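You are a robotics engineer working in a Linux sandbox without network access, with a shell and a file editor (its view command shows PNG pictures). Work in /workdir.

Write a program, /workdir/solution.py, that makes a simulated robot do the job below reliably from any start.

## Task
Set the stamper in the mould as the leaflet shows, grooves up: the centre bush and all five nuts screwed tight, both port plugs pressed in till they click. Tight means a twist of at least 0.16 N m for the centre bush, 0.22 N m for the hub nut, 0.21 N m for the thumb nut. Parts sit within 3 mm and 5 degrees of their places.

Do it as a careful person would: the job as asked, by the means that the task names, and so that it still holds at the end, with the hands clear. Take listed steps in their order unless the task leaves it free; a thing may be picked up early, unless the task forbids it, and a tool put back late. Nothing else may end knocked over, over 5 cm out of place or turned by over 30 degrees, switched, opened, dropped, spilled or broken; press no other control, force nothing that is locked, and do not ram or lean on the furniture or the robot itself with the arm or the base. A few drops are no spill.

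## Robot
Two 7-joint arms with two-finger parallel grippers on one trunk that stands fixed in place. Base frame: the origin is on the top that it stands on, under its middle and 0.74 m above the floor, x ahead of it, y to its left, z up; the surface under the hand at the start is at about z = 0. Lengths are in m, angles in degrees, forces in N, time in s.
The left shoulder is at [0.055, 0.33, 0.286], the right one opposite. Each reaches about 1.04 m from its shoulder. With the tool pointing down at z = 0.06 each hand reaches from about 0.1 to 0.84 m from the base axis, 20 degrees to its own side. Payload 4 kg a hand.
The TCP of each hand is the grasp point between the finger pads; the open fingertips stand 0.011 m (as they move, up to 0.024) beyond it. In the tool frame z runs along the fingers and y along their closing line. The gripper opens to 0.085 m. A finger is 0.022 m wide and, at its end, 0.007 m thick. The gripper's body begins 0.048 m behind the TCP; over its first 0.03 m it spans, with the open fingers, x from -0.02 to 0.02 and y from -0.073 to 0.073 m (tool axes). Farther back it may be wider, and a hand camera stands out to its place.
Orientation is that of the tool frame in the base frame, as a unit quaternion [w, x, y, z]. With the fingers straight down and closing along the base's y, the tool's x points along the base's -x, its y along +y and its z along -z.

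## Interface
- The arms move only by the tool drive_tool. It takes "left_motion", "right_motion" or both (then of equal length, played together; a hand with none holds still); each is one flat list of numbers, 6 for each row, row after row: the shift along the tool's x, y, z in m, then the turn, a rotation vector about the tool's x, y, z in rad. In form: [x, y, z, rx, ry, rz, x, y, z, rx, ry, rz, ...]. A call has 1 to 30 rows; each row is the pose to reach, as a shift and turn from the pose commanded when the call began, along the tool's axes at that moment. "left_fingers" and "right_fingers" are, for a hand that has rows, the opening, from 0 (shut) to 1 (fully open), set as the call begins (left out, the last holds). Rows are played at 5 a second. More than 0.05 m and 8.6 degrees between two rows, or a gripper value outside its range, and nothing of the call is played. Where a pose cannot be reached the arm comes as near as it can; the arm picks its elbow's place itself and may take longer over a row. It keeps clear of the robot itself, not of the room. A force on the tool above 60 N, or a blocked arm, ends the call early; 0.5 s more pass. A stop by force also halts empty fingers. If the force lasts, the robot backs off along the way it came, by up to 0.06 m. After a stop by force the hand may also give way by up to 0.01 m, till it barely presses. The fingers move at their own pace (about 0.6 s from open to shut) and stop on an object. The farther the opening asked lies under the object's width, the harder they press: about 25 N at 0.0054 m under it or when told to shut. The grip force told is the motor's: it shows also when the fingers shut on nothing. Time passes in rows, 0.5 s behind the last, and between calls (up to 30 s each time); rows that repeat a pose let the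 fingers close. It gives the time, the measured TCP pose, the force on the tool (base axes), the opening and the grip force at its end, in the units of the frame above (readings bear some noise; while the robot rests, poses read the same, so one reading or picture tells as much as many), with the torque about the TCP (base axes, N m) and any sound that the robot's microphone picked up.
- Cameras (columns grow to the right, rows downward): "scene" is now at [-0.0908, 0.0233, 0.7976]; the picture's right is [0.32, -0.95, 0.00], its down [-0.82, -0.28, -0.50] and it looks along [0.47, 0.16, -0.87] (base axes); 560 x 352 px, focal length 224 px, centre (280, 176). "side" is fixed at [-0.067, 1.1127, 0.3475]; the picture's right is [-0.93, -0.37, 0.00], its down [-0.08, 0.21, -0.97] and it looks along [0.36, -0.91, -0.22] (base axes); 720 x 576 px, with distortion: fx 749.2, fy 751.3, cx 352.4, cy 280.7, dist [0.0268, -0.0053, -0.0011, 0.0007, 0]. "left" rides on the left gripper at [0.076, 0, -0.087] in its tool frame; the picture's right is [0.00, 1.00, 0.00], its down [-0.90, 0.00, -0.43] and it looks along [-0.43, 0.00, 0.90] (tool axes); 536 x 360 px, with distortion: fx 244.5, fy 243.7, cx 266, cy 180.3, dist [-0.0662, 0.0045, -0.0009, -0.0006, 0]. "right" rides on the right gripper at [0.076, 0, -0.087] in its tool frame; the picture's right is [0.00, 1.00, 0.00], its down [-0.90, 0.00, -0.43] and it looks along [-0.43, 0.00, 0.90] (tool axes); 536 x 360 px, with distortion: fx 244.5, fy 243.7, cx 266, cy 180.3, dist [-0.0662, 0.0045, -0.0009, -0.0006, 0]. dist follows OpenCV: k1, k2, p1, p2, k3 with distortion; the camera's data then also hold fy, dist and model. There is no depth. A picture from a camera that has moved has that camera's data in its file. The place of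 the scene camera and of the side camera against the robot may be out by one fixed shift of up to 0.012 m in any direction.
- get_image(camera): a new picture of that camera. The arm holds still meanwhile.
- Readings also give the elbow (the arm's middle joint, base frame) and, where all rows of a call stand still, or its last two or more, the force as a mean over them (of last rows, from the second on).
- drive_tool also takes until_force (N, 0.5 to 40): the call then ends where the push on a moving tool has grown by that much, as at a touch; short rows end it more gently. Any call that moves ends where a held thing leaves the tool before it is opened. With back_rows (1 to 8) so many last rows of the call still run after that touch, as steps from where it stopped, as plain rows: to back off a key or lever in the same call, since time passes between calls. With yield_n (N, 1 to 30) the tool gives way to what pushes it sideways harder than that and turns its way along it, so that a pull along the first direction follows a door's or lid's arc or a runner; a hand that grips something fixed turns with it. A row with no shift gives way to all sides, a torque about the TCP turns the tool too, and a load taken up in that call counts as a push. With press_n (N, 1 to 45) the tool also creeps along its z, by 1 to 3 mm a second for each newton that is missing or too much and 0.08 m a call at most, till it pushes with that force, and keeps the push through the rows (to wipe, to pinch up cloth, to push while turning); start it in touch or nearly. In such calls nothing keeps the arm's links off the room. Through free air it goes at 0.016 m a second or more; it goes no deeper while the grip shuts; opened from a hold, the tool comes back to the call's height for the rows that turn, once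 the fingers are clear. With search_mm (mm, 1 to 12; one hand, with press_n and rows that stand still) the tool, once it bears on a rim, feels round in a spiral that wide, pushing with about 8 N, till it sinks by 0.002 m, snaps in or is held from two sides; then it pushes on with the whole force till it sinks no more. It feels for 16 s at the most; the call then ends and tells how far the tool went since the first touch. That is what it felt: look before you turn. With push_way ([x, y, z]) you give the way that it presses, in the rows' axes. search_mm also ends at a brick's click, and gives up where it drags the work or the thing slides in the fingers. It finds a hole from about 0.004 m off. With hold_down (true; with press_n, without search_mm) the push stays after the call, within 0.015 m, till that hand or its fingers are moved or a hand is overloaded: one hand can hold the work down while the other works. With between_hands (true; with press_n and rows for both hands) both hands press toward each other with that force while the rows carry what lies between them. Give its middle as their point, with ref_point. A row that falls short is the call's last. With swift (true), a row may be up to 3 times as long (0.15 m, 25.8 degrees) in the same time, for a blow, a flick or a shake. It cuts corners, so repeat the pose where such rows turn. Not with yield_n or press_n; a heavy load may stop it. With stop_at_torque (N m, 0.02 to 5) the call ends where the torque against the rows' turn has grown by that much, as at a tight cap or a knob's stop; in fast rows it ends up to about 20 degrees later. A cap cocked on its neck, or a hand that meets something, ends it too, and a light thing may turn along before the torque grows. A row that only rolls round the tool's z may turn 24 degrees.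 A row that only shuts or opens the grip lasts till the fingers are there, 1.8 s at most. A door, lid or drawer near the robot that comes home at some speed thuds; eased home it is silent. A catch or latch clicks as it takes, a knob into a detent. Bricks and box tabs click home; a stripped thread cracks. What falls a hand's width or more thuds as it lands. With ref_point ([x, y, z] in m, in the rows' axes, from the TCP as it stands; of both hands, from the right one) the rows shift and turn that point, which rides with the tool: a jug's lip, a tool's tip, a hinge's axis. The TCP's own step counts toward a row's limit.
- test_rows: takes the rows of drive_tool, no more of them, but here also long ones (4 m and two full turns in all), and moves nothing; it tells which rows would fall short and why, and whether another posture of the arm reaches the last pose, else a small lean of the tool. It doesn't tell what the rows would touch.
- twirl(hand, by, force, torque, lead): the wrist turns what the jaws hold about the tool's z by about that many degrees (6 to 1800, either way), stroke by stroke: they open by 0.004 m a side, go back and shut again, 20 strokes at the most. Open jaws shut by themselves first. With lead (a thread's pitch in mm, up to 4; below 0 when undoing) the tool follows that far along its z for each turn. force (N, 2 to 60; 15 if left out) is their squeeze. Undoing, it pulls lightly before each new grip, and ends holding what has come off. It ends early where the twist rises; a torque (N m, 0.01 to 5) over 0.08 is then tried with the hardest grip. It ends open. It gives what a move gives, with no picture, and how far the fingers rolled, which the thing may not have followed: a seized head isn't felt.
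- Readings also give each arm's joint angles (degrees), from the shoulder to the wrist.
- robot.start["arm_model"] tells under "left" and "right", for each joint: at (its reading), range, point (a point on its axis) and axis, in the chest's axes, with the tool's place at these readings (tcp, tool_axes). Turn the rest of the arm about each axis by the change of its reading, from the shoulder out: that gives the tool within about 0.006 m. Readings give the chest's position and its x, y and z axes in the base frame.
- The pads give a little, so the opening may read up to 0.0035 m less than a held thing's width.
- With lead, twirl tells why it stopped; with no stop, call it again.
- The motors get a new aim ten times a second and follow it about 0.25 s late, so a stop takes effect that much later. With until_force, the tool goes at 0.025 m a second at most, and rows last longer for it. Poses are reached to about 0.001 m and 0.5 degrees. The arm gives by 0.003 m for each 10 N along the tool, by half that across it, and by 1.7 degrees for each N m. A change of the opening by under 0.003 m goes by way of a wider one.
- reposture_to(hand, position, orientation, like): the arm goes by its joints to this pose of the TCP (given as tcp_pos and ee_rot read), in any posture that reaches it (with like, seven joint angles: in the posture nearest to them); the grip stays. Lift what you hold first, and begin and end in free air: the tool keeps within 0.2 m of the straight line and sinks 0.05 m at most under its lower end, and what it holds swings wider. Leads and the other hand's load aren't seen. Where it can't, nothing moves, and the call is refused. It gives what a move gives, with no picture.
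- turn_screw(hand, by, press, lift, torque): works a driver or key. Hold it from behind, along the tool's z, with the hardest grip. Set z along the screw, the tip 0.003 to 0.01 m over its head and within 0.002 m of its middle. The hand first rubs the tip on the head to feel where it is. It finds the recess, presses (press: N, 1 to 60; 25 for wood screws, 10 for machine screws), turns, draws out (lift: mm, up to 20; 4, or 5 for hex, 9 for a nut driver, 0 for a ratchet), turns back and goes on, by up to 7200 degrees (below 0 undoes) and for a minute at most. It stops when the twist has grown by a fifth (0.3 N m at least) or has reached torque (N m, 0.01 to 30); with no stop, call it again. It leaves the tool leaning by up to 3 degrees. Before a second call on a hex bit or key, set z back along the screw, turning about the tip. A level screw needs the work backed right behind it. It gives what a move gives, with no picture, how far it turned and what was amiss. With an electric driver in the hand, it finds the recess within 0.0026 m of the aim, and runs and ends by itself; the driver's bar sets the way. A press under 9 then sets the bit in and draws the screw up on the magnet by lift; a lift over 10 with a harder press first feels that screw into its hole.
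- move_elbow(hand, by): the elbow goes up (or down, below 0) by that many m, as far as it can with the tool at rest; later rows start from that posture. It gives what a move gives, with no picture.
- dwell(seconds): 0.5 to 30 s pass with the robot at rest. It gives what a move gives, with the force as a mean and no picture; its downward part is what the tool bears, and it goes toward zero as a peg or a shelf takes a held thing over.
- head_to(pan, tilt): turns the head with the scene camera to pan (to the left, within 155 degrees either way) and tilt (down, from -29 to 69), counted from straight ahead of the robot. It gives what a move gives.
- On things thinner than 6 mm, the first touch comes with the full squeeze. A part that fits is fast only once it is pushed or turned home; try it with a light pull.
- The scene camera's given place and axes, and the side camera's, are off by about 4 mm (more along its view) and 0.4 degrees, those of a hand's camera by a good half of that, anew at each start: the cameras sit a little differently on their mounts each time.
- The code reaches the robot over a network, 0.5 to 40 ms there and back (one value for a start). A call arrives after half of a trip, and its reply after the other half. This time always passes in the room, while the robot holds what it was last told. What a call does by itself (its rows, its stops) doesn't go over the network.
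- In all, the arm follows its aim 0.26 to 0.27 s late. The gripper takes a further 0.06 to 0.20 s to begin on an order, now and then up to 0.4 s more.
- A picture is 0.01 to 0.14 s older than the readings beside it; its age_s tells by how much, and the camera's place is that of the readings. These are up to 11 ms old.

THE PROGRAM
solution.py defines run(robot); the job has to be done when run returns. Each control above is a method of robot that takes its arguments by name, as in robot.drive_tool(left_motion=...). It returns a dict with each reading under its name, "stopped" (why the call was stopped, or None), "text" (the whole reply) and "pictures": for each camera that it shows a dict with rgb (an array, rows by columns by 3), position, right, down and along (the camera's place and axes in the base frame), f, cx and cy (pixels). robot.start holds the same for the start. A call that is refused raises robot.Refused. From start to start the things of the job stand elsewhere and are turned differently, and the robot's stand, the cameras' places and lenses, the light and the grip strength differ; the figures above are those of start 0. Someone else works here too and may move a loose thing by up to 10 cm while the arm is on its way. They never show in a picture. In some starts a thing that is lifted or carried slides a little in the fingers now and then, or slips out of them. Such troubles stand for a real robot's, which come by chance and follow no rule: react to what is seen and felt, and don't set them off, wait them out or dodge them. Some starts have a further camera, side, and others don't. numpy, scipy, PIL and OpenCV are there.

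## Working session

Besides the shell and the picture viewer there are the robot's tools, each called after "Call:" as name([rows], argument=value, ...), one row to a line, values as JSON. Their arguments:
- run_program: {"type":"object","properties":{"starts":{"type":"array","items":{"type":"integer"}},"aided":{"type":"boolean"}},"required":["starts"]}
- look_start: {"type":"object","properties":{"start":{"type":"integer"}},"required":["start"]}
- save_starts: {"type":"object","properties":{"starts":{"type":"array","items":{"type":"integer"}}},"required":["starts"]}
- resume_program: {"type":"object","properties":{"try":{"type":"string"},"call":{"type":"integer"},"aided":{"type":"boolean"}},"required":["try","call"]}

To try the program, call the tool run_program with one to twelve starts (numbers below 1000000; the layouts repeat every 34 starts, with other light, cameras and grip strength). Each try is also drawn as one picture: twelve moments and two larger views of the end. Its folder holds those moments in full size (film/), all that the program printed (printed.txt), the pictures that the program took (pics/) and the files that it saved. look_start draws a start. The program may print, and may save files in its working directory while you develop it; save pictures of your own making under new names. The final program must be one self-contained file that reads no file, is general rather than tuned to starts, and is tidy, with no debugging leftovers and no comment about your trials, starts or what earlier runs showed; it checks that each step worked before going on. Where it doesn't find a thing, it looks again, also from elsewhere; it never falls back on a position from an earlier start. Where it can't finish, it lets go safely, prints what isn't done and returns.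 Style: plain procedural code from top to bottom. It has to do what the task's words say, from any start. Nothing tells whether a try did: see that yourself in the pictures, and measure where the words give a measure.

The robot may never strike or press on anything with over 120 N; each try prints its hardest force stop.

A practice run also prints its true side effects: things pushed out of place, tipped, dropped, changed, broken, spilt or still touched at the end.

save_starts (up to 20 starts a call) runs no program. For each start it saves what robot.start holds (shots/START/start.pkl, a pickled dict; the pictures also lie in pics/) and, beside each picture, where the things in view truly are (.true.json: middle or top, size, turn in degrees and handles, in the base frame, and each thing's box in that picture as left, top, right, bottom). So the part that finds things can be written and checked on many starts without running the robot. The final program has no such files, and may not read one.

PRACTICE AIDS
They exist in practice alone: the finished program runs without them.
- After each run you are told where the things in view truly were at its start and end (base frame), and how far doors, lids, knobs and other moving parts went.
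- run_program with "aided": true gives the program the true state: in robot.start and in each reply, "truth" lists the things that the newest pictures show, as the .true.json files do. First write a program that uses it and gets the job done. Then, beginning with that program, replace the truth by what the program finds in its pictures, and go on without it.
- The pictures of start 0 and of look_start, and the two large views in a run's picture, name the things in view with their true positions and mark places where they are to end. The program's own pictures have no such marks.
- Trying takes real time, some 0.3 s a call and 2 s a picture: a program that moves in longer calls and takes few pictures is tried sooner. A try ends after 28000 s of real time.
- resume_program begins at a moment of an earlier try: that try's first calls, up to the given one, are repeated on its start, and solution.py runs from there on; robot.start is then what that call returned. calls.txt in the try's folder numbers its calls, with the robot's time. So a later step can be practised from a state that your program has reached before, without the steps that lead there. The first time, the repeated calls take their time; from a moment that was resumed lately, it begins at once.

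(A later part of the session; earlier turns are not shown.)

```bash
cd /workdir; cat src/1_models.py src/2_motion.py
```

```text
"""Sets a stamper in its mould, step by step as the leaflet shows.

Lengths are in m and angles in degrees. A pose is a 4 x 4 matrix in the base frame; a thing's own
frame has its origin in the middle of its foot and z up.
"""
import functools
import itertools

import cv2
import numpy as np
from scipy.spatial.transform import Rotation

MM = 0.001
HANDS = ('left', 'right')
SIDE = {'left': 1, 'right': -1}
OTHER = {'left': 'right', 'right': 'left'}

# The robot
UPPER_ARM, FOREARM, WRIST_TO_TCP = 0.421, 0.314, 0.3095
FULL_GAP, PAD_HALF_WIDTH, PAD_LENGTH = 0.085, 0.011, 0.0375
CAMERA_MOUNT = np.array([[0, -0.90266, -0.43035, 0.0756],
                         [1, 0, 0, 0],
                         [0, -0.43035, 0.90266, -0.0869],
                         [0, 0, 0, 1]])

# The mould and the two trays, in their own frames (mm)
PLATE_TOP, PLATEN_TOP, STUD_TOP, TRAY_TOP = 28, 58, 82, 26
WALL = 425  # behind the mould's middle
STUDS = [(82, 82), (-82, -82), (82, -82), (-82, 82)]
BOLTS = [(107, 45), (-107, -45), (107, -45), (-107, 45)]
PILLAR_HOLES = [(85, 135), (85, -135)]
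PORTS = {'red': (-45, 135), 'blue': (-45, -135)}
TRAY_SLOTS = {
    'sleeve tray': [('sleeve', x, 25, TRAY_TOP) for x in (-100, -50, 0, 50)]
                   + [('pin', -20, -25, 4), ('pillar', 100, -25, 8), ('pillar', 40, -25, 8)],
    'nut tray': [('thumb nut', x, 25, TRAY_TOP) for x in (100, 50, 0, -50)]}

# The parts (mm). profile: (radius, height) from foot to top; bore: radius of the hole along the
# axis; width: between the pads; zone: the heights between which the pads may lie; butt: the same two
# for fingers that come from the foot's side. levels: the foot's height in the mould where it meets the
# rim of its seat, where it is let go, and at home. thread: its lead, and the twist (N m) that is tight.
PLUG = dict(profile=[(4.3, 0), (4.3, 14), (11, 14), (11, 34)], bore=0, width=22, zone=(17, 34),
            levels=(28, 18, 14))
PARTS = {
    'bush': dict(profile=[(14.8, 0), (14.8, 30), (10.8, 30), (10.8, 54)], bore=4, colour='brass',
                 width=21.5, zone=(33, 54), butt=dict(width=29.5, zone=(0, 30)),
                 levels=(58, 33, 28), thread=(1.5, 0.16)),
    'stamper': dict(profile=[(100, 0), (100, 1), (18, 1), (18, 13)], bore=12, colour='steel',
                    width=36, zone=(3.5, 13), levels=(82, 58, 58)),
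    'hub nut': dict(profile=[(20, 0), (20, 14)], bore=12, colour='black',
                    width=40, zone=(3, 14), levels=(82, 76, 71), thread=(1.5, 0.22)),
    'pin': dict(profile=[(2, 0), (3.5, 3), (3.5, 73), (2, 76)], bore=0, colour='glint',
                width=7, zone=(50, 73), levels=(85, 41, 28)),
    'sleeve': dict(profile=[(9, 0), (9, 31)], bore=5, colour='black',
                   width=18, zone=(12, 31), levels=(82, 28, 28)),
    'ring': dict(profile=[(106, 0), (106, 12)], bore=88, colour='orange',
                 width=41.5, zone=(2.5, 12), levels=(82, 59, 59)),
    'thumb nut': dict(profile=[(8.5, 0), (8.5, 5), (14, 5), (14, 16)], bore=4.5, colour='brass',
                      width=27.5, zone=(3, 16), levels=(83, 79, 71), thread=(1.25, 0.21)),
    'pillar': dict(profile=[(6.5, 0), (6.5, 18), (11, 18), (11, 87), (8, 90)], bore=0, colour='gleam',
                   width=22, zone=(45, 86), levels=(28, 10, 10)),
    'red plug': dict(PLUG, colour='red'),
    'blue plug': dict(PLUG, colour='blue')}
RODS, WIDE = ('pin', 'pillar'), ('stamper', 'ring')
TWO_WAY = ('hub nut', 'pin', 'sleeve')  # both their ends are alike

# The leaflet's steps in their order: a part and its place in the mould
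STEPS = ([(kind, (0, 0)) for kind in ('bush', 'stamper', 'hub nut', 'pin')]
         + [('sleeve', stud) for stud in STUDS] + [('ring', (0, 0))]
         + [('thumb nut', stud) for stud in STUDS] + [('pillar', hole) for hole in PILLAR_HOLES]
         + [(f'{colour} plug', port) for colour, port in PORTS.items()])

# How well a thing must match a picture to be beyond doubt, to be believed, and to be worth a thought
CLEAR_MATCH, GOOD_MATCH, FAIR_MATCH = 0.7, 0.57, 0.35

# What the program knows as it goes: the robot, its last readings, both hands and the things found.
state = {}


# ---------------------------------------------------------------------------------------------
# Poses and shapes
# ---------------------------------------------------------------------------------------------

def shift(x=0.0, y=0.0, z=0.0):
    """A pure shift; arrays give a stack of poses."""
    x, y, z = np.broadcast_arrays(x, y, z)
    pose = np.tile(np.eye(4), x.shape + (1, 1))
    pose[..., 0, 3], pose[..., 1, 3], pose[..., 2, 3] = x, y, z
    return pose


def turn(axis, angle):
    """A pure turn about 'x', 'y' or 'z'; an array gives a stack of poses."""
    i, j = {'x': (1, 2), 'y': (2, 0), 'z': (0, 1)}[axis]
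    pose = np.tile(np.eye(4), np.shape(angle) + (1, 1))
    pose[..., i, i] = pose[..., j, j] = cos(angle)
    pose[..., j, i], pose[..., i, j] = sin(angle), -sin(angle)
    return pose


def sin(angle):
    return np.sin(np.radians(angle))


def cos(angle):
    return np.cos(np.radians(angle))


def angle_of(y, x):
    return np.degrees(np.arctan2(y, x))


def wrap(angle):
    return (angle + 180) % 360 - 180


def length(vectors):
    return np.sqrt(dot(vectors, vectors))


def unit(vectors):
    return vectors / (length(vectors)[..., None] + 1e-12)


def dot(a, b):
    return np.einsum('...i,...i', a, b)


def inverse(pose):
    return np.linalg.inv(pose)


def rotated(pose, vectors):
    return vectors @ np.swapaxes(pose[..., :3, :3], -1, -2)


def placed(pose, points):
    """Points given in a frame (or in each of a stack of frames), in the frame around it."""
    return rotated(pose, np.atleast_2d(points)) + pose[..., None, :3, 3]


def nudge(step):
    """The pose for a shift (m) and a rotation vector (rad), six numbers in all."""
    pose = shift(*step.T[:3])
    pose[..., :3, :3] = Rotation.from_rotvec(step[..., 3:]).as_matrix()
    return pose


def tilt_of(pose):
    return np.degrees(np.arccos(np.clip(pose[..., 2, 2], -1, 1)))


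def yaw_of(pose):
    return angle_of(pose[..., 1, 0], pose[..., 0, 0])


def angle_between(a, b):
    trace = (a[..., :3, :3] * b[..., :3, :3]).sum((-1, -2))
    return np.degrees(np.arccos(np.clip((trace - 1) / 2, -1, 1)))


def attitude(azimuth, lean=0.0, roll=0.0):
    """A tool that points down, its camera toward azimuth; lean swings the camera upward."""
    return turn('z', azimuth) @ turn('x', roll) @ turn('y', -np.asarray(lean)) @ turn('x', 180)


def grid(*axes):
    return [values.ravel() for values in np.meshgrid(*axes, indexing='ij')]


def circle(x, y, z, radius, count=16):
    """Points of a level circle given in mm, each with its tangent: count x 6, in m."""
    a = np.arange(count) * 360 / count
    points = np.c_[x + radius * cos(a), y + radius * sin(a), np.full(count, z)] * MM
    return np.c_[points, -sin(a), cos(a), np.zeros(count)]


def line(start, end, count):
    """Points of a straight line given in mm, each with its tangent."""
    start, way = np.array(start, float), np.subtract(end, start)
    points = start + way * (np.arange(count)[:, None] + 0.5) / count
    return np.c_[points * MM, np.tile(unit(way), (count, 1))]


def rectangle(half_x, half_y, z, pitch):
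    corners = [(half_x, half_y, z), (-half_x, half_y, z), (-half_x, -half_y, z), (half_x, -half_y, z)]
    return np.vstack([line(corners[i - 1], corners[i], int(2 * (half_x if i % 2 else half_y) / pitch))
                      for i in range(4)])


def drum(x, y, radius, low, high):
    count = 12 if radius < 30 else 32
    return np.vstack([circle(x, y, z, radius, count)[:, :3] for z in (low, high)])


def block(xs, ys, zs):
    return np.column_stack(grid(xs, ys, zs)) * MM


def height_of(kind):
    return PARTS[kind]['profile'][-1][1] * MM


def radius_of(kind):
    return max(radius for radius, _ in PARTS[kind]['profile']) * MM


def end_for_end(kind):
    """A part turned over about its middle, in its own frame."""
    return shift(z=height_of(kind)) @ turn('y', 180)


def is_lying(kind, pose):
    return 20 < tilt_of(pose) < 160 and kind not in WIDE


def middle_of(thing):
    return placed(thing['pose'], [0, 0, height_of(thing['kind']) / 2])[0]


def top_of(thing):
    return placed(thing['pose'], np.vstack(pieces(thing['kind'])))[:, 2].max()


@functools.lru_cache
def pieces(kind):
    """A thing's body as convex pieces, each given by its corner points."""
    if kind == 'mould':
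        return ([block((-120, 120), (-160, 160), (0, PLATE_TOP)), drum(0, 0, 86, 0, PLATEN_TOP)]
                + [drum(x, y, 4, 0, STUD_TOP) for x, y in STUDS] + [drum(x, y, 6, 0, PLATE_TOP + 3) for x, y in BOLTS])
    if kind in TRAY_SLOTS:
        pegs = [drum(x, y, 2.5, 0, TRAY_TOP + 6) for _, x, y, z in TRAY_SLOTS[kind] if z == TRAY_TOP]
        return [block((-130, 130), (-52, 52), (0, TRAY_TOP))] + pegs
    if kind == 'leaflet':  # it leans back from its foot
        return [block((8 * i - 4, 200), (-360, 280), (0, 16 * i + 16)) for i in range(18)]
    if kind == 'stamper stand':
        return [drum(0, 0, 60, 0, 8), drum(0, 0, 45, 0, 44), drum(0, 0, 10, 0, 51)]
    if kind == 'ring stand':
        return [block((-20, 20), (-54, 54), (0, 8))] + [block((-100, 100), (y, y + 16), (0, 25)) for y in (-70, 54)]
    if kind == 'ring':
        band = np.stack([circle(0, 0, z, r, 32)[:, :3] for r in (88, 106) for z in (0, 12)], 1)
        return ([np.vstack([band[i - 1], band[i]]) for i in range(32)]
                + [drum(x, y, 13.5, 0, 12) for x, y in STUDS])
    profile = PARTS[kind]['profile']
    return [np.vstack([drum(0, 0, r0, z0, z0), drum(0, 0, r1, z1, z1)])
            for (r0, z0), (r1, z1) in zip(profile, profile[1:]) if z1 > z0]


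def fingertip(gap):
    """How far the fingertips stand beyond the TCP at this opening."""
    return np.sqrt(0.0575 ** 2 - (gap / 2 - 0.0057) ** 2) - 0.0331


@functools.lru_cache
def hand_pieces(gap):
    """The hand as convex pieces in the tool frame, each given by points over its skin."""
    tip, pad = fingertip(gap) / MM, gap / 2 / MM
    # Each piece runs between two sections (z, half of x, least y, most y) and has that many layers.
    finger = [((tip, 11, pad, pad + 7.5), (tip - 38, 11, pad, pad + 7.5), 6),
              ((tip - 6, 7, pad + 7, pad + 9), (tip - 38, 8, pad + 7, pad + 19), 5),
              ((tip - 37, 14, pad, pad + 20), (tip - 52, 19, pad, pad + 32), 3),
              ((tip - 52, 19, pad, pad + 32), (-85, 20, 8, 70), 4)]
    body = [((-50, 20, 0, 30), (-85, 30, 0, 40), 3),
            ((-85, 42, 0, 42), (-350, 44, 0, 44), 12)]
    result = []
    for first, last, layers in finger + body:
        points = np.vstack([block(np.linspace(-x, x, 4), np.linspace(y0, y1, 2 if y1 - y0 < 25 else 4), z)
                            for z, x, y0, y1 in np.linspace(first, last, layers)])
        result += [points, points * [1, -1, 1]]
    return result + [block((45, 70, 98), (-25, 0, 25), (-78, -100, -125))]


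def hand_points(gaps):
    """Points over the hand's skin at each of these openings."""
    return np.vstack([piece for gap in gaps for piece in hand_pieces(gap)])


# ---------------------------------------------------------------------------------------------
# What the arms can reach, and what is in their way
# ---------------------------------------------------------------------------------------------

MAP_CELL, MAP_CORNER, MAP_SHAPE = 0.002, np.array([-0.2, -1.1]), (1100, 600)


def relief(margins, *without, keep_out=True):
    """Height maps of the bench with all things known but those given, one for each margin around them.

    For moving they also hold the zones to keep out of; for seeing, the robot's own feet.
    """
    bodies = [placed(thing['pose'], piece) for thing in state['things']
              if thing['pose'] is not None and id(thing) not in map(id, without) for piece in pieces(thing['kind'])]
    if keep_out and state['mould']['pose'] is not None:
        # Behind the mat is the foot of the wall; beside it stand other benches.
        around = [block((WALL, 900), (-1500, 1500), (0, 40))]
        around += [block((-400, 600), (side * 680, side * 1500), (0, 190)) for side in (1, -1)]
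        bodies += [placed(state['mould']['pose'], piece) for piece in around]
    if not keep_out:
        bodies += [drum(*state[hand]['shoulder'][:2] / MM, 48, 0, 300) for hand in HANDS] + [drum(0, 0, 55, 0, 110)]
    heights = np.zeros(MAP_SHAPE, np.float32)
    for body in sorted(bodies, key=lambda points: points[:, 2].max()):
        corners = np.round((body[:, :2] - MAP_CORNER) / MAP_CELL).astype(np.int32)
        cv2.fillConvexPoly(heights, cv2.convexHull(corners), float(body[:, 2].max()))
    return [widened(heights, margin) for margin in margins]


def widened(heights, margin):
    return cv2.dilate(heights, cv2.getStructuringElement(cv2.MORPH_ELLIPSE, (2 * round(margin / MAP_CELL) + 1,) * 2))


def height_at(heights, points):
    cells = np.round((points[..., :2] - MAP_CORNER) / MAP_CELL).astype(int)
    return heights[cells[..., 1].clip(0, MAP_SHAPE[0] - 1), cells[..., 0].clip(0, MAP_SHAPE[1] - 1)]


def headroom(heights, poses, points):
    """For each pose, how far the lowest of the points that ride with it stays over the relief."""
    points = placed(poses, points)
    return (points[..., 2] - height_at(heights, points)).min(-1)


def to_polar(hand, poses):
    """Poses as the wrist's distance and bearing from the shoulder, height, twist, lean and roll."""
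    wrist = poses[..., :3, 3] - WRIST_TO_TCP * poses[..., :3, 2] - state[hand]['shoulder']
    bearing = angle_of(wrist[..., 1], wrist[..., 0])
    azimuth = angle_of(poses[..., 0, 1], -poses[..., 1, 1])
    return np.stack([length(wrist[..., :2]), bearing, poses[..., 2, 3], wrap(azimuth - bearing),
                     angle_of(poses[..., 2, 0], -poses[..., 2, 2]),
                     -np.degrees(np.arcsin(poses[..., 2, 1]))], -1)


def from_polar(hand, polar):
    distance, bearing, z, twist, lean, roll = np.moveaxis(np.asarray(polar, float), -1, 0)
    poses = attitude(bearing + twist, lean, roll)
    wrist = state[hand]['shoulder'][:2] + np.stack([distance * cos(bearing), distance * sin(bearing)], -1)
    poses[..., :2, 3] = wrist + WRIST_TO_TCP * poses[..., :2, 2]
    poses[..., 2, 3] = z
    return poses


def posture(hand, poses):
    """With the elbow up: how many degrees the joints keep from their ends, and the elbow's place."""
    along, across = poses[:, :3, 2], poses[:, :3, 0]
    wrist = poses[:, :3, 3] - WRIST_TO_TCP * along - state[hand]['shoulder']
    out, up = unit(wrist * [1, 1, 0]), np.array([0, 0, 1.0])
    fold = (length(wrist) ** 2 - UPPER_ARM ** 2 - FOREARM ** 2) / (2 * UPPER_ARM * FOREARM)
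    j4 = np.degrees(np.arccos(fold.clip(-1, 1)))
    j2 = (angle_of(length(wrist[:, :2]), wrist[:, 2])
          - angle_of(FOREARM * sin(j4), UPPER_ARM + FOREARM * cos(j4)))
    forearm = sin(j2 + j4)[:, None] * out + cos(j2 + j4)[:, None] * up
    sideways = np.cross(up, out)
    j5 = angle_of(dot(along, sideways), dot(along, np.cross(sideways, forearm)))
    j6 = np.degrees(np.arccos(dot(along, forearm).clip(-1, 1)))
    j7 = angle_of(dot(across, np.cross(along, forearm)), dot(across, forearm))
    _, bearing, _, twist, _, _ = to_polar(hand, poses).T
    slack = np.min([100 + SIDE[hand] * bearing, 144.7 - j4, j4 - 10, 100 - abs(j5), 113 - j6, j6 - 12,
                    160 - abs(j7), 170 - abs(twist)], 0)
    return slack, state[hand]['shoulder'] + UPPER_ARM * (sin(j2)[:, None] * out + cos(j2)[:, None] * up)


def distance_to_rod(points, start, end):
    way = np.subtract(end, start)
    share = (dot(points - start, way) / dot(way, way)).clip(0, 1)
    return length(points - start - share[..., None] * way)


def clearances(hand, poses, points, elbows):
    """How far the points that ride with the tool keep, at each pose, from the robot itself, the wall and its sill."""
    points = placed(poses, points)
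    rods = [(state[h]['shoulder'] * [1, 1, 0], state[h]['shoulder'], 0.05) for h in HANDS]
    rods += [(state[hand]['shoulder'], elbows[:, None], 0.05),
             ((0, 0, 0), (0, 0, 0.05), 0.055), ((0, 0, 0.09), (0.07, 0, 0.09), 0.03),
             ((0, 0, 0.1), (-0.1, 0, 0.8), 0.03)]
    gaps = [np.min([distance_to_rod(points, a, b) - radius for a, b, radius in rods], 0)]
    if state['mould']['pose'] is not None:
        x, _, z = np.moveaxis(placed(inverse(state['mould']['pose']), points), -1, 0)
        gaps += [WALL * MM + 0.003 - x - 0.1 * z.clip(0, 0.15), np.hypot(x - 0.58, z - 0.33) - 0.2]
    return np.min(gaps, -1)


def strain(hand, poses, gaps, maps):
    """How awkward each pose of the tool is: infinite where it cannot or must not be taken."""
    slack, elbows = posture(hand, poses)
    points = hand_points(gaps)
    cost = np.where((slack > 0) & (tilt_of(poses) > 85), np.interp(slack, [0, 3, 15], [8, 1, 0]), np.inf)
    cost += ((180 - tilt_of(poses)) / 45) ** 4 + (to_polar(hand, poses)[:, 3] / 140) ** 4
    for heights, price, every in zip(maps[:1] + maps, (np.inf, np.inf, 3, 1), (7, 1, 3, 3)):
        able = np.isfinite(cost)
        cost[able] += np.where(headroom(heights, poses[able], points[::every]) > 0.0005, 0, price)
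    able = np.isfinite(cost)
    if able.any():
        clearance = clearances(hand, poses[able], points[::3], elbows[able]).min(0)
        cost[able] += np.where(clearance > 0.003, 6 * np.maximum(0, 1 - clearance / 0.06) ** 2, np.inf)
    return cost


def effort(hand, poses, start=None):
    """A small cost for the way from the start (or from where the hand is) to each pose."""
    change = abs(to_polar(hand, poses) - to_polar(hand, state[hand]['pose'] if start is None else start))
    return change[..., 1] / 100 + change[..., 3] / 200


def row_marks(path):
    """How many full rows it takes to each pose of a path."""
    rows = np.maximum(length(np.diff(path[:, :3, 3], axis=0)) / 0.044, angle_between(path[:-1], path[1:]) / 8)
    return np.r_[0, np.cumsum(rows + 1e-6)]


def in_rows(path, pace):
    """Rows along a path of poses at that share of full speed, easing in and out."""
    marks = row_marks(path) / pace
    shares = np.r_[0.5, np.ones(max(0, int(np.ceil(marks[-1] - 1.15)))), 0.5, 0.15]
    at = np.interp(np.cumsum(shares) / shares.sum() * marks[-1], marks, np.arange(len(path)))
    before = np.minimum(at.astype(int), len(path) - 2)
    return np.array([between(path[i], path[i + 1], t - i) for i, t in zip(before, at)])


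def between(start, end, share):
    spin = Rotation.from_matrix(start[:3, :3].T @ end[:3, :3]).as_rotvec()
    pose = start @ nudge(np.r_[0, 0, 0, share * spin])
    pose[:3, 3] += share * (end[:3, 3] - start[:3, 3])
    return pose


def riders(gaps, load):
    """Points of the hand and of what it holds, in the tool frame."""
    points = hand_points(gaps)[::3]
    if load is None:
        return points
    body = np.vstack(pieces(load['kind']))
    body[:, 2] -= 0.2 * length(body[:, :2])  # a wide part may tip in the fingers
    return np.vstack([points, placed(load['in hand'], body)])


def routes(hand, start, goal, gaps, load, choosy=True):
    """Rows of the ways from start to goal that swing about the shoulder and pass over everything, shortest first.

    Those that leave the arm's easy reach or come near the robot or the wall are last or, if choosy, left out.
    """
    points = riders(gaps, load)
    heights, = relief([0.014], load)
    first, last = to_polar(hand, start), to_polar(hand, goal)
    share = np.linspace(0, 1, 61)[:, None]
    bulge = np.minimum(1, 4 * np.minimum(share, 1 - share))[:, 0]
    found = []
    # Besides the direct way: to a set distance from the shoulder first, and only there turn, or turn and swing.
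    for distance, later in ((None, []), (0.3, [3, 4, 5]), (0.42, [3, 4, 5]), (0.55, [3, 4, 5]), (0.45, [1, 3, 4, 5])):
        polar = first + (last - first) * share
        if distance:
            polar[:, later] = (first + (last - first) * (2 * share - 0.5).clip(0, 1))[:, later]
            polar[:, 0] += bulge * (distance - polar[:, 0])
        path = from_polar(hand, polar)
        needed, marks = path[:, 2, 3] + 0.015 - headroom(heights, path, points), row_marks(path)
        needed = np.where(abs(marks - marks[:, None]) < 0.8, needed, 0).max(1).clip(path[:, 2, 3])
        path[:, 2, 3] = np.minimum(np.maximum.accumulate(needed), np.maximum.accumulate(needed[::-1])[::-1])
        path = np.concatenate([[start], path, [goal]])
        slack, elbows = posture(hand, path)
        room = clearances(hand, path, points, elbows)
        least, wanted = room.min(1), np.minimum(0.03, room[:, [0, -1]].min(1) - 0.004)
        easy = slack.min() >= min(-3, slack[0] - 1) and all(least >= wanted)
        if easy or not choosy and all(least[1:] >= np.minimum(0, wanted[1:])):
            found.append((in_rows(path, 0.4 if load else 1), easy + min(0, *least - wanted)))
    return [rows for rows, _ in sorted(found, key=lambda way: (-way[1], len(way[0])))]


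# ---------------------------------------------------------------------------------------------
# Moving
# ---------------------------------------------------------------------------------------------

def reading(hand, name):
    return np.array(state['readings'][f'{hand}_{name}'], float)[()]


def position_of(hand):
    return reading(hand, 'tcp_pos') - state[hand]['bias']


def as_rows(hand, poses):
    """The rows that take a hand through the poses, from the pose commanded now."""
    steps = inverse(state[hand]['pose']) @ np.asarray(poses)
    return np.c_[steps[:, :3, 3], Rotation.from_matrix(steps[:, :3, :3]).as_rotvec()]


def motion(hand, rows):
    return {f'{hand}_motion': rows.round(6).ravel().tolist()}


def camera_pose(picture):
    pose = shift(*picture['position'])
    pose[:3, :3] = np.column_stack([picture['right'], picture['down'], picture['along']])
    return pose


def tool_pose(picture):
    """The tool's pose, from the place of its camera."""
    pose = camera_pose(picture) @ inverse(CAMERA_MOUNT)
    pose[:3, :3] = Rotation.from_matrix(pose[:3, :3]).as_matrix()
    return pose


def take_over_pose(hand, doubt):
    """Takes the measured pose as the commanded one, which it is to within the doubt."""
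    state[hand]['pose'] = tool_pose(state['robot'].get_image(camera=hand)['pictures'][hand])
    state[hand]['variance'] = doubt ** 2


def drive(hand, poses, gap=None, **options):
    """Plays the poses as rows. Gives why the call ended early, or None."""
    arm, poses = state[hand], np.asarray(poses)
    if gap is not None:
        options[f'{hand}_fingers'] = float(gap / FULL_GAP)
    for part in np.array_split(poses, -(-len(poses) // 30)):
        track = np.concatenate([[arm['pose']], part])
        reply = state['readings'] = state['robot'].drive_tool(**motion(hand, as_rows(hand, part)), **options)
        state['clicks'] += any(word in str(reply.get('heard')) for word in ('snap', 'click'))
        stop = reply['stopped'] or ('out of reach' if 'out of reach' in reply['text'] else None)
        arm['pose'] = part[-1].copy()
        if stop and "row's line" in stop:
            arm['pose'][2, 3] = position_of(hand)[2] - 0.0003 * reading(hand, 'wrist_force')[2]
        elif stop or 'press_n' in options:
            take_over_pose(hand, 0.0003 if stop else 0.002)
            arm['pose'][2, 3] -= 0 if stop else 0.00035 * reading(hand, 'wrist_force')[2]
        else:
            # The tool rests scattered about the commanded pose, the more so the faster it came.
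            steps = length(np.diff(track[:, :3, 3], axis=0))
            arm['variance'] += (0.0015 * steps.sum()) ** 2
            if steps.sum() > 0.003 and length(reading(hand, 'wrist_force')) < 5:
                scatter = 0.0005 if steps[-3:].max() < 0.0035 else 0.0013
                gain = arm['variance'] / (arm['variance'] + scatter ** 2)
                arm['pose'][:3, 3] += gain * (position_of(hand) - arm['pose'][:3, 3])
                arm['variance'] *= 1 - gain
        if stop:
            return stop
    return None


def glide(hand, goal, step=0.02, **options):
    """Goes straight to the goal in even rows."""
    start = state[hand]['pose']
    count = int(max(length(goal[:3, 3] - start[:3, 3]) / step, angle_between(start, goal) / 6)) + 1
    return drive(hand, [between(start, goal, (i + 1) / count) for i in range(count)], **options)


def above(pose, by):
    return shift(z=by) @ pose


def downward(hand):
    return (-state[hand]['pose'][2, :3]).tolist()


def rise(hand, by, **options):
    return glide(hand, above(state[hand]['pose'], by), 0.012, **options)


def lower(hand, goal, step=0.012, **options):
    """Comes down on the goal from right above it, the last few millimetres slowly."""
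    way = max(0, state[hand]['pose'][2, 3] - goal[2, 3])
    heights = np.r_[np.arange(0, min(way, 0.006), min(step, 0.002)), np.arange(0.006, way, step), way]
    return drive(hand, above(goal, heights[::-1]), **options)


def set_fingers(hand, gap):
    """Opens or shuts the fingers, and gives the opening that they come to."""
    drive(hand, [state[hand]['pose']], gap)
    return float(reading(hand, 'finger_gap'))


def holds(hand):
    part = state[hand]['load']
    return part is not None and abs(reading(hand, 'finger_gap') - part['gaps'][0]) < 0.004


def playable(hand, *legs):
    """Whether the robot says that it can take the hand along these legs from where it is."""
    rows = as_rows(hand, [pose for leg in legs for pose in leg[::-max(3, -(-len(leg) // 12))][::-1]])
    # The test takes turns at face value: they have to run on past half a turn, and end before a full one.
    for i in range(1, len(rows)):
        onward = rows[i, 3:] - 2 * np.pi * unit(rows[i, 3:])
        if length(onward - rows[i - 1, 3:]) < length(rows[i, 3:] - rows[i - 1, 3:]):
            rows[i, 3:] = onward
    rows = rows[np.maximum.accumulate(length(rows[:, 3:])) < 5.2]
    try:
        reply = state['robot'].test_rows(**motion(hand, rows))
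    except state['robot'].Refused:
        return False
    return f'{hand} hand would fall short' not in reply


def straighten(hand):
    """Brings the elbow, which wanders off to one side as the hand swings and turns, back over the arm."""
    arm = state[hand]
    _, elbows = posture(hand, arm['pose'][None])
    if abs(reading(hand, 'joint angles')[2]) < 40 and length(elbows[0] - reading(hand, 'elbow')) < 0.15:
        return
    room = headroom(relief([0.04], arm['load'])[0], arm['pose'], riders((0, FULL_GAP), arm['load']))
    if room < 0.05:
        rise(hand, min(0.05 - room, 0.12))
    _, bearing, _, twist, _, _ = -SIDE[hand] * to_polar(hand, arm['pose'])
    try:
        state['readings'] = state['robot'].reposture_to(
            hand=hand, position=(arm['pose'][:3, 3] + arm['bias']).tolist(), like=[bearing, 25, 0, 90, 0, 65, twist],
            orientation=np.roll(Rotation.from_matrix(arm['pose'][:3, :3]).as_quat(), 1).tolist())
        take_over_pose(hand, 0.001)
    except state['robot'].Refused:
        pass


def travel(hand, goal, gap=None, then=()):
    """Takes the hand through the air to the goal, if it can go on from there along the legs in `then`."""
    arm = state[hand]
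    straighten(hand)
    gaps = [reading(hand, 'finger_gap')] + [gap] * (gap is not None)
    for rows in routes(hand, arm['pose'], goal, gaps, arm['load']):
        if not state[OTHER[hand]]['parked']:
            park(OTHER[hand])
        if playable(hand, rows, *then):
            arm['parked'] = False
            return drive(hand, rows, gap) is None
        if then and playable(hand, rows):
            break
    return False


def unwind(hand):
    """Rolls the wrist back toward the middle of its range."""
    roll = -SIDE[hand] * reading(hand, 'joint angles')[6]
    if abs(roll) > 80:
        drive(hand, state[hand]['pose'] @ turn('z', np.sign(roll) * np.arange(20, abs(roll) - 40, 20)))


def park(hand):
    """Swings an arm out to its own side, clear of the bench and of the other arm."""
    arm = state[hand]
    goal = from_polar(hand, [0.42, 100 * SIDE[hand], 0.25, 0, 0, 0])
    for attempt in range(5):
        straighten(hand)
        for rows in routes(hand, arm['pose'], goal, [reading(hand, 'finger_gap')], arm['load'], choosy=not attempt):
            if playable(hand, rows):
                arm['parked'] = drive(hand, rows) is None
                break
        if arm['parked']:
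            return
        rise(hand, 0.04)
        unwind(hand)
        polar = to_polar(hand, arm['pose'])
        swing = 15 * (polar[0] < 0.5)  # stretched out, the arm would sweep into the wall
        polar[:2] += np.clip([0.42, 0] - polar[:2], [-0.06, -swing], [0.03, swing])
        glide(hand, from_polar(hand, polar), until_force=10)
    raise RuntimeError(f'the {hand} arm cannot be moved out of the way')


def go_to_best(hands, poses, cost, gaps, maps, over):
    """Takes one of the hands so far over the handiest of the poses. Gives that hand and pose, or None twice.

    An empty hand opens to the widest of the gaps on its way.
    """
    costs = cost + np.array([strain(hand, poses, gaps, maps) + effort(hand, poses) + 2 * state[hand]['parked']
                             for hand in hands])
    for _ in range(12):
        which, best = np.unravel_index(np.argmin(costs), costs.shape)
        hand, pose = hands[which], poses[best]
        if np.isinf(costs[which, best]) or state[hand]['load'] and not holds(hand):
            break
        if travel(hand, above(pose, over), None if state[hand]['load'] else max(gaps), then=[[pose]]):
            return hand, pose
        costs[which] += 3 * (angle_between(poses, pose) < 35)
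        costs[which, best] = np.inf
    return None, None
```

```bash
cd /workdir; cat src/4_finding.py src/6_job.py
```

```text
# ---------------------------------------------------------------------------------------------
# Looking for things
# ---------------------------------------------------------------------------------------------

def look_at(point, distance, slant, hands=HANDS, unlike=()):
    """A view of the point from about that distance and slant, from another side than those in `unlike`."""
    azimuth, lean, stretch = grid(np.arange(0, 360, 15), np.arange(-25, 26, 10), (1, 1.25))
    sight = np.array([-sin(min(23, slant)), 0, cos(min(23, slant))])
    back = CAMERA_MOUNT[:3, 3] + distance * stretch[:, None] * sight
    poses = shift(*point) @ attitude(azimuth, lean) @ shift(*-back.T)
    sights = rotated(poses, sight)
    cost = abs(np.degrees(np.arccos(-sights[:, 2].clip(-1, 1))) - slant) / 8 + 8 * (stretch - 1)
    for view in unlike:
        cost += 8 * ramp(sights @ unit(point - view['pose'][:3, 3]), cos(1.7 * slant), 1)
    sight_lines = point - sights[:, None] * np.arange(0.012, distance, 0.004)[:, None]
    cost += 4 * blocked(scenery(), sight_lines).any(1)
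    hand, _ = go_to_best(hands, above(poses, -0.01), cost, [FULL_GAP], relief([0.02]), 0.01)
    return [snap(hand)] if hand else []


def spots_near(centre, radius, step, border=0):
    """A grid of points on the mat round a centre, leaving out a border along the mat's edges."""
    spots = np.column_stack(grid(*[np.arange(-radius, radius + step / 2, step)] * 2, 0)) + centre * [1, 1, 0]
    x, y, _ = placed(inverse(state['mould']['pose']), spots).T
    return spots[(length(spots[:, :2] - centre[:2]) <= radius) & (abs(y) < 0.65 - border) & (abs(x) < 0.435 - border)]


def scan(spots, distance, views):
    """Adds views till each of the spots, taken in their order, has shown in two."""
    scene = scenery()
    spots = np.c_[spots[:, :2], height_at(scene[0], spots) + 0.012]
    count, counted = 2 * (spots[:, 2] > 0.11), 0
    while True:
        count += sum(shows(view, scene, spots, 12) for view in views[counted:])
        counted, wanted = len(views), spots[count < 2]
        if not len(wanted):
            return
        point = wanted[length(wanted - wanted[0]) < 0.6 * distance].mean(0)
        got = look_at(point, distance, 14, unlike=views)
        views += got
        count[length(spots - wanted[0]) < (0.03 if got else 0.1)] += 1


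def sight_mould():
    """The mould's rough pose from the head's camera, or None."""
    stations = shift(*grid(np.arange(0.2, 0.6, 0.012), np.arange(-0.55, 0.55, 0.012)))
    for pan in (None, 0, 25, -25):
        if pan is not None:
            state['readings'] = state['robot'].head_to(pan=pan, tilt=60)
        picture = state['robot'].get_image(camera='scene')['pictures']['scene']
        view = make_view(picture, camera_pose(picture))
        for pose, score in sweep_large([view], state['mould'], stations, np.arange(-24, 25, 6), (8, 8, 0, 0, 0, 3)):
            if score > 0.55:
                return pose
    return None


def calibrate_hand(hand):
    """Views the mould from several sides, which fixes its pose and that of the hand's camera."""
    mould, views = state['mould'], []
    for x, y in ((0, 0.055), (0, -0.055), (-0.03, 0), (0.04, 0), (0, 0.03 * SIDE[hand])):
        views += look_at(placed(mould['pose'], [x, y, 0.04])[0], 0.23, 27, [hand], views)
        if len(views) >= 3:
            model = model_of(mould)
            x, y, yaw = grid(*[np.arange(-0.036, 0.037, 0.003)] * 2, np.arange(-4, 5, 2))
            poses = shift(x, y) @ mould['pose'] @ turn('z', yaw)
            rough = poses[np.argmax(colour_score(views, model, poses, mould['pose']))]
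            righted = [dict(view) for view in views]
            error, pose, fit = calibrate(righted, model, rough)
            if fit > 0.7:
                state[hand]['camera error'] = error
                return pose, righted
    return None, []


def find_mould():
    """Finds the mould, and sets both hands' cameras right by it. Gives the views taken."""
    mould = state['mould']
    mould['pose'] = sight_mould()
    if mould['pose'] is None:
        raise RuntimeError('the mould is not to be seen')
    # Till the leaflet has been seen, the hands keep off all the room behind the mould.
    state['leaflet'] = add_thing('leaflet', mould['pose'] @ shift(x=0.16))
    (left, left_views), (right, right_views) = [calibrate_hand(hand) for hand in HANDS]
    if left is None or right is None:
        raise RuntimeError('the hands\' cameras do not make out the mould')
    mould['pose'] = between(left, right, 0.5)
    return left_views + right_views


def add_thing(kind, pose=None, **more):
    """Notes a thing. sure: its pose needs no closer look. tray: the one in whose slot it still stands."""
    thing = {'kind': kind, 'pose': pose, 'sure': False, 'done': False, 'tray': None, 'missed at': [], 'not at': []}
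    state['things'].append(thing | more)
    return state['things'][-1]


def find_leaflet(views):
    stations = state['mould']['pose'] @ shift(x=np.arange(0.15, 0.28, 0.003))
    for pose, score in sweep_large(views, state['leaflet'], stations, np.arange(-10, 11), (3, 0, 0, 0, 0, 1))[:1]:
        if score > FAIR_MATCH:
            state['leaflet']['pose'] = pose


def stock_score(views, parts, tray):
    """How well the colours bear out that these parts stand in their slots of a tray at that pose."""
    near = showing(views, scenery(), placed(tray, circle(0, 0, TRAY_TOP, 90)[:, :3]))[:5] or views
    return np.mean([colour_score(near, model_of(part), tray @ part['slot'], tray @ part['slot']) for part in parts])


def find_trays(views):
    """Finds the trays, or finds them anew. What stands in a tray's slots is where the tray is."""
    for tray in [thing for thing in state['things'] if thing['kind'] in TRAY_SLOTS]:
        parts = [part for part in state['things'] if part['tray'] is tray]
        row = [part for part in parts if part['kind'] not in RODS]
        centre, radius = (state['mould']['pose'], 0.7) if tray['pose'] is None else (tray['pose'], 0.12)
        spots, scene = spots_near(centre[:3, 3], radius, 0.01, 0.06), scenery(tray, *parts)
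        spots = spots[coloured(views, scene, spots + [0, 0, TRAY_TOP * MM], 'pale')]
        found = sweep_large(views, tray, shift(*spots.T), np.arange(0, 360, 6), (5, 5, 0, 0, 0, 3))
        found = [(pose @ turn('z', yaw), score) for pose, score in found for yaw in (0, 180) if score > 0.7]
        found = [(pose, score * (stock_score(views, row, pose) if row else 1)) for pose, score in found
                 if tray['pose'] is None or angle_between(pose, tray['pose']) < 90]
        for pose, score in best_first(found)[:1]:
            corners = placed(pose, block((-130, 130), (-52, 52), TRAY_TOP))
            if score > 0.25 and all(showing(views, scene, corner[None]) for corner in corners):
                tray['pose'] = pose
                for part in parts:
                    part['pose'] = pose @ part['slot']


def sweep_part(views, part, centre, radius):
    if part['kind'] in WIDE:
        return sweep_wide(views, part, spots_near(centre, radius, 0.012, 0.04))
    return sweep_small(views, part, spots_near(centre, radius, 0.003))


def survey(views):
    """Looks the whole mat over, and notes where everything is."""
    centre = state['mould']['pose'][:3, 3]
    spots = placed(state['mould']['pose'], block(np.arange(-260, 161, 60), np.arange(-560, 561, 70), 0))
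    scan(spots[np.argsort(spots[:, 1])], 0.32, views)
    find_leaflet(views)
    for kind, slots in TRAY_SLOTS.items():
        tray = add_thing(kind)
        for part, x, y, z in slots:
            add_thing(part, tray=tray, slot=shift(x * MM, y * MM, z * MM), sure=True)
    find_trays(views)
    trays = [thing['pose'] for thing in state['things'] if thing['kind'] in TRAY_SLOTS and thing['pose'] is not None]
    for kind in ('ring', 'stamper', 'bush', 'hub nut', 'red plug', 'blue plug'):
        part = add_thing(kind, sure=False)
        areas = [(tray[:3, 3], 0.14) for tray in trays] if 'thread' in PARTS[kind] else [(centre, 0.7)]
        for pose, score in best_first(sum([sweep_part(views, part, *area) for area in areas], []))[:1]:
            if score > GOOD_MATCH:
                part.update(pose=pose, sure=score > 0.8 and tilt_of(pose) < 3 and 'plug' not in kind)
                if kind in WIDE:
                    add_thing(f'{kind} stand', shift(*pose[:2, 3]) @ turn('z', (yaw_of(pose) + 45) % 90 - 45))


def examine(part, guess):
    """Looks from close by and from three sides at what may be the part. Notes its pose if it is."""
    kind, views = part['kind'], []
    point, part['pose'] = middle_of(dict(part, pose=guess)), None
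    for _ in range(3):
        views += look_at(point, 0.16 + radius_of(kind), 27, unlike=views)
    if len(views) < 2:
        return False
    found = best_first([match_resting(views, model_of(part), guess)] + sweep_part(views, part, point, 0.04))
    if kind not in WIDE and FAIR_MATCH < found[0][1] < CLEAR_MATCH:
        found += sweep_tumbled(views, part, middle_of(dict(part, pose=found[0][0])))
    for pose, score in best_first(found):
        if score > GOOD_MATCH and vacant(part, middle_of(dict(part, pose=pose))):
            part.update(pose=pose, sure=True)
            return True
    return False


def seek(part):
    """Makes sure where a part is: where it was thought to be, else near there, else anywhere on the mat."""
    if part['pose'] is not None:
        part['last seen'] = part['pose'][:3, 3]
        if examine(part, part['pose']):
            return True
    centre, views, tried = part.get('last seen', state['mould']['pose'][:3, 3]), [], []
    for radius, least in ((0.13, GOOD_MATCH), (0.28, GOOD_MATCH), (1.3, GOOD_MATCH), (1.3, FAIR_MATCH)):
        spots = spots_near(centre, radius, 0.03, 0.015)
        scan(spots[np.argsort(length(spots - centre))], 0.24 if radius < 0.2 else 0.3, views)
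        if not views:
            continue
        find_trays(views)
        in_tray, part['pose'] = [] if part['pose'] is None else [part['pose']], None
        for guess in [pose for pose, score in sweep_part(views, part, centre, radius) if score > least] + in_tray:
            point = middle_of(dict(part, pose=guess))
            if all(length(point - other) > 0.03 for other in tried):
                tried.append(point)
                if examine(part, guess):
                    return True
                # It may have been on the move, so that these views are out of date.
                views = [view for view in views if not shows(view, scenery(), point[None])]
    return False


# ---------------------------------------------------------------------------------------------
# The job
# ---------------------------------------------------------------------------------------------

def wake_up(robot):
    state.clear()
    state.update(robot=robot, readings=robot.start, things=[], clicks=0)
    state['mould'] = add_thing('mould')
    for hand in HANDS:
        shoulder = np.array(robot.start['arm_model'][hand]['point'][0]) * [1, 1, 0] + robot.start['chest position']
        state[hand] = {'shoulder': shoulder, 'camera error': np.eye(4), 'load': None, 'parked': False}
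        take_over_pose(hand, 0.001)
        state[hand]['bias'] = reading(hand, 'tcp_pos') - state[hand]['pose'][:3, 3]
    for hand in sorted(HANDS, key=lambda hand: -SIDE[hand] * state[hand]['pose'][1, 3]):
        park(hand)


def is_at(part, seat, play):
    """Whether the part is known to stand in the seat, or up to `play` higher."""
    if not part['sure']:
        return False
    off = inverse(seat) @ part['pose']
    x, y, z = middle_of(dict(part, pose=off)) - [0, 0, height_of(part['kind']) / 2]
    turned = part['kind'] == 'ring' and abs((yaw_of(off) + 45) % 90 - 45) > 2
    lean = 1.5 if part['kind'] in WIDE else 8
    return np.hypot(x, y) < 0.003 and -0.003 < z < play + 0.0025 and tilt_of(off) < lean and not turned


def glance(hand, part, seat):
    """Sees from where the hand is whether the part stands about in the seat."""
    pose, score = match([snap(hand)], model_of(part), seat, (1, 1, 3, 1.5, 1.5, 0.5))
    part.update(pose=pose, sure=score > GOOD_MATCH)


def install(part, place):
    """Does one step of the leaflet, from wherever the part is and wherever it may get to."""
    kind = part['kind']
    rim, rest, home = state['mould']['pose'] @ shift(*np.multiply(place, MM), np.multiply(PARTS[kind]['levels'], MM))
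    play, clicks = rest[2, 3] - home[2, 3], state['clicks']
    for _ in range(30):
        if not (part['sure'] and part['pose'] is not None or seek(part)):
            raise RuntimeError(f'the {kind} is nowhere within sight and reach')
        if not is_at(part, home, play):
            hand = move(part, like_poses(kind, rest), rim[2, 3] - rest[2, 3])
            if hand is None:
                continue
            if kind != 'pin':
                glance(hand, part, rest)
                part['sure'] = is_at(part, home, play)
                if not part['sure']:
                    continue
        part.update(pose=rest, sure=False)
        if 'thread' in PARTS[kind] and not (screw_tight(part, home) and press_home(part, home, 4)):
            continue
        if kind == 'pin' and not press_home(part, home, 4):
            continue
        if 'plug' in kind and not (press_home(part, home, 25) and state['clicks'] > clicks):
            continue
        part.update(pose=home, done=True)
        return
    raise RuntimeError(f'the {kind} does not go home')


def next_part(kind):
    """One of the parts of that kind that are not yet in the mould."""
    return next(part for part in state['things'] if part['kind'] == kind and not part['done'])


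def withdraw(hand):
    """Sets down whatever the hand still holds, and takes the arm clear of the bench."""
    if holds(hand):
        set_down(hand)
    if state[hand]['load']:
        let_go(hand)
    if not state[hand]['parked']:
        park(hand)


def run(robot):
    to_do = list(STEPS)
    try:
        wake_up(robot)
        survey(find_mould())
        while to_do:
            kind, place = to_do[0]
            install(next_part(kind), place)
            to_do.pop(0)
    except Exception as trouble:
        print(f'Stopped: {trouble}.')
    for hand in HANDS:
        try:
            withdraw(hand)
        except (RuntimeError, robot.Refused) as trouble:
            print(f'The {hand} hand stays where it is: {trouble}.')
    print('Not done: ' + ', '.join(kind for kind, _ in to_do) + '.' if to_do else 'The stamper is set.')
```

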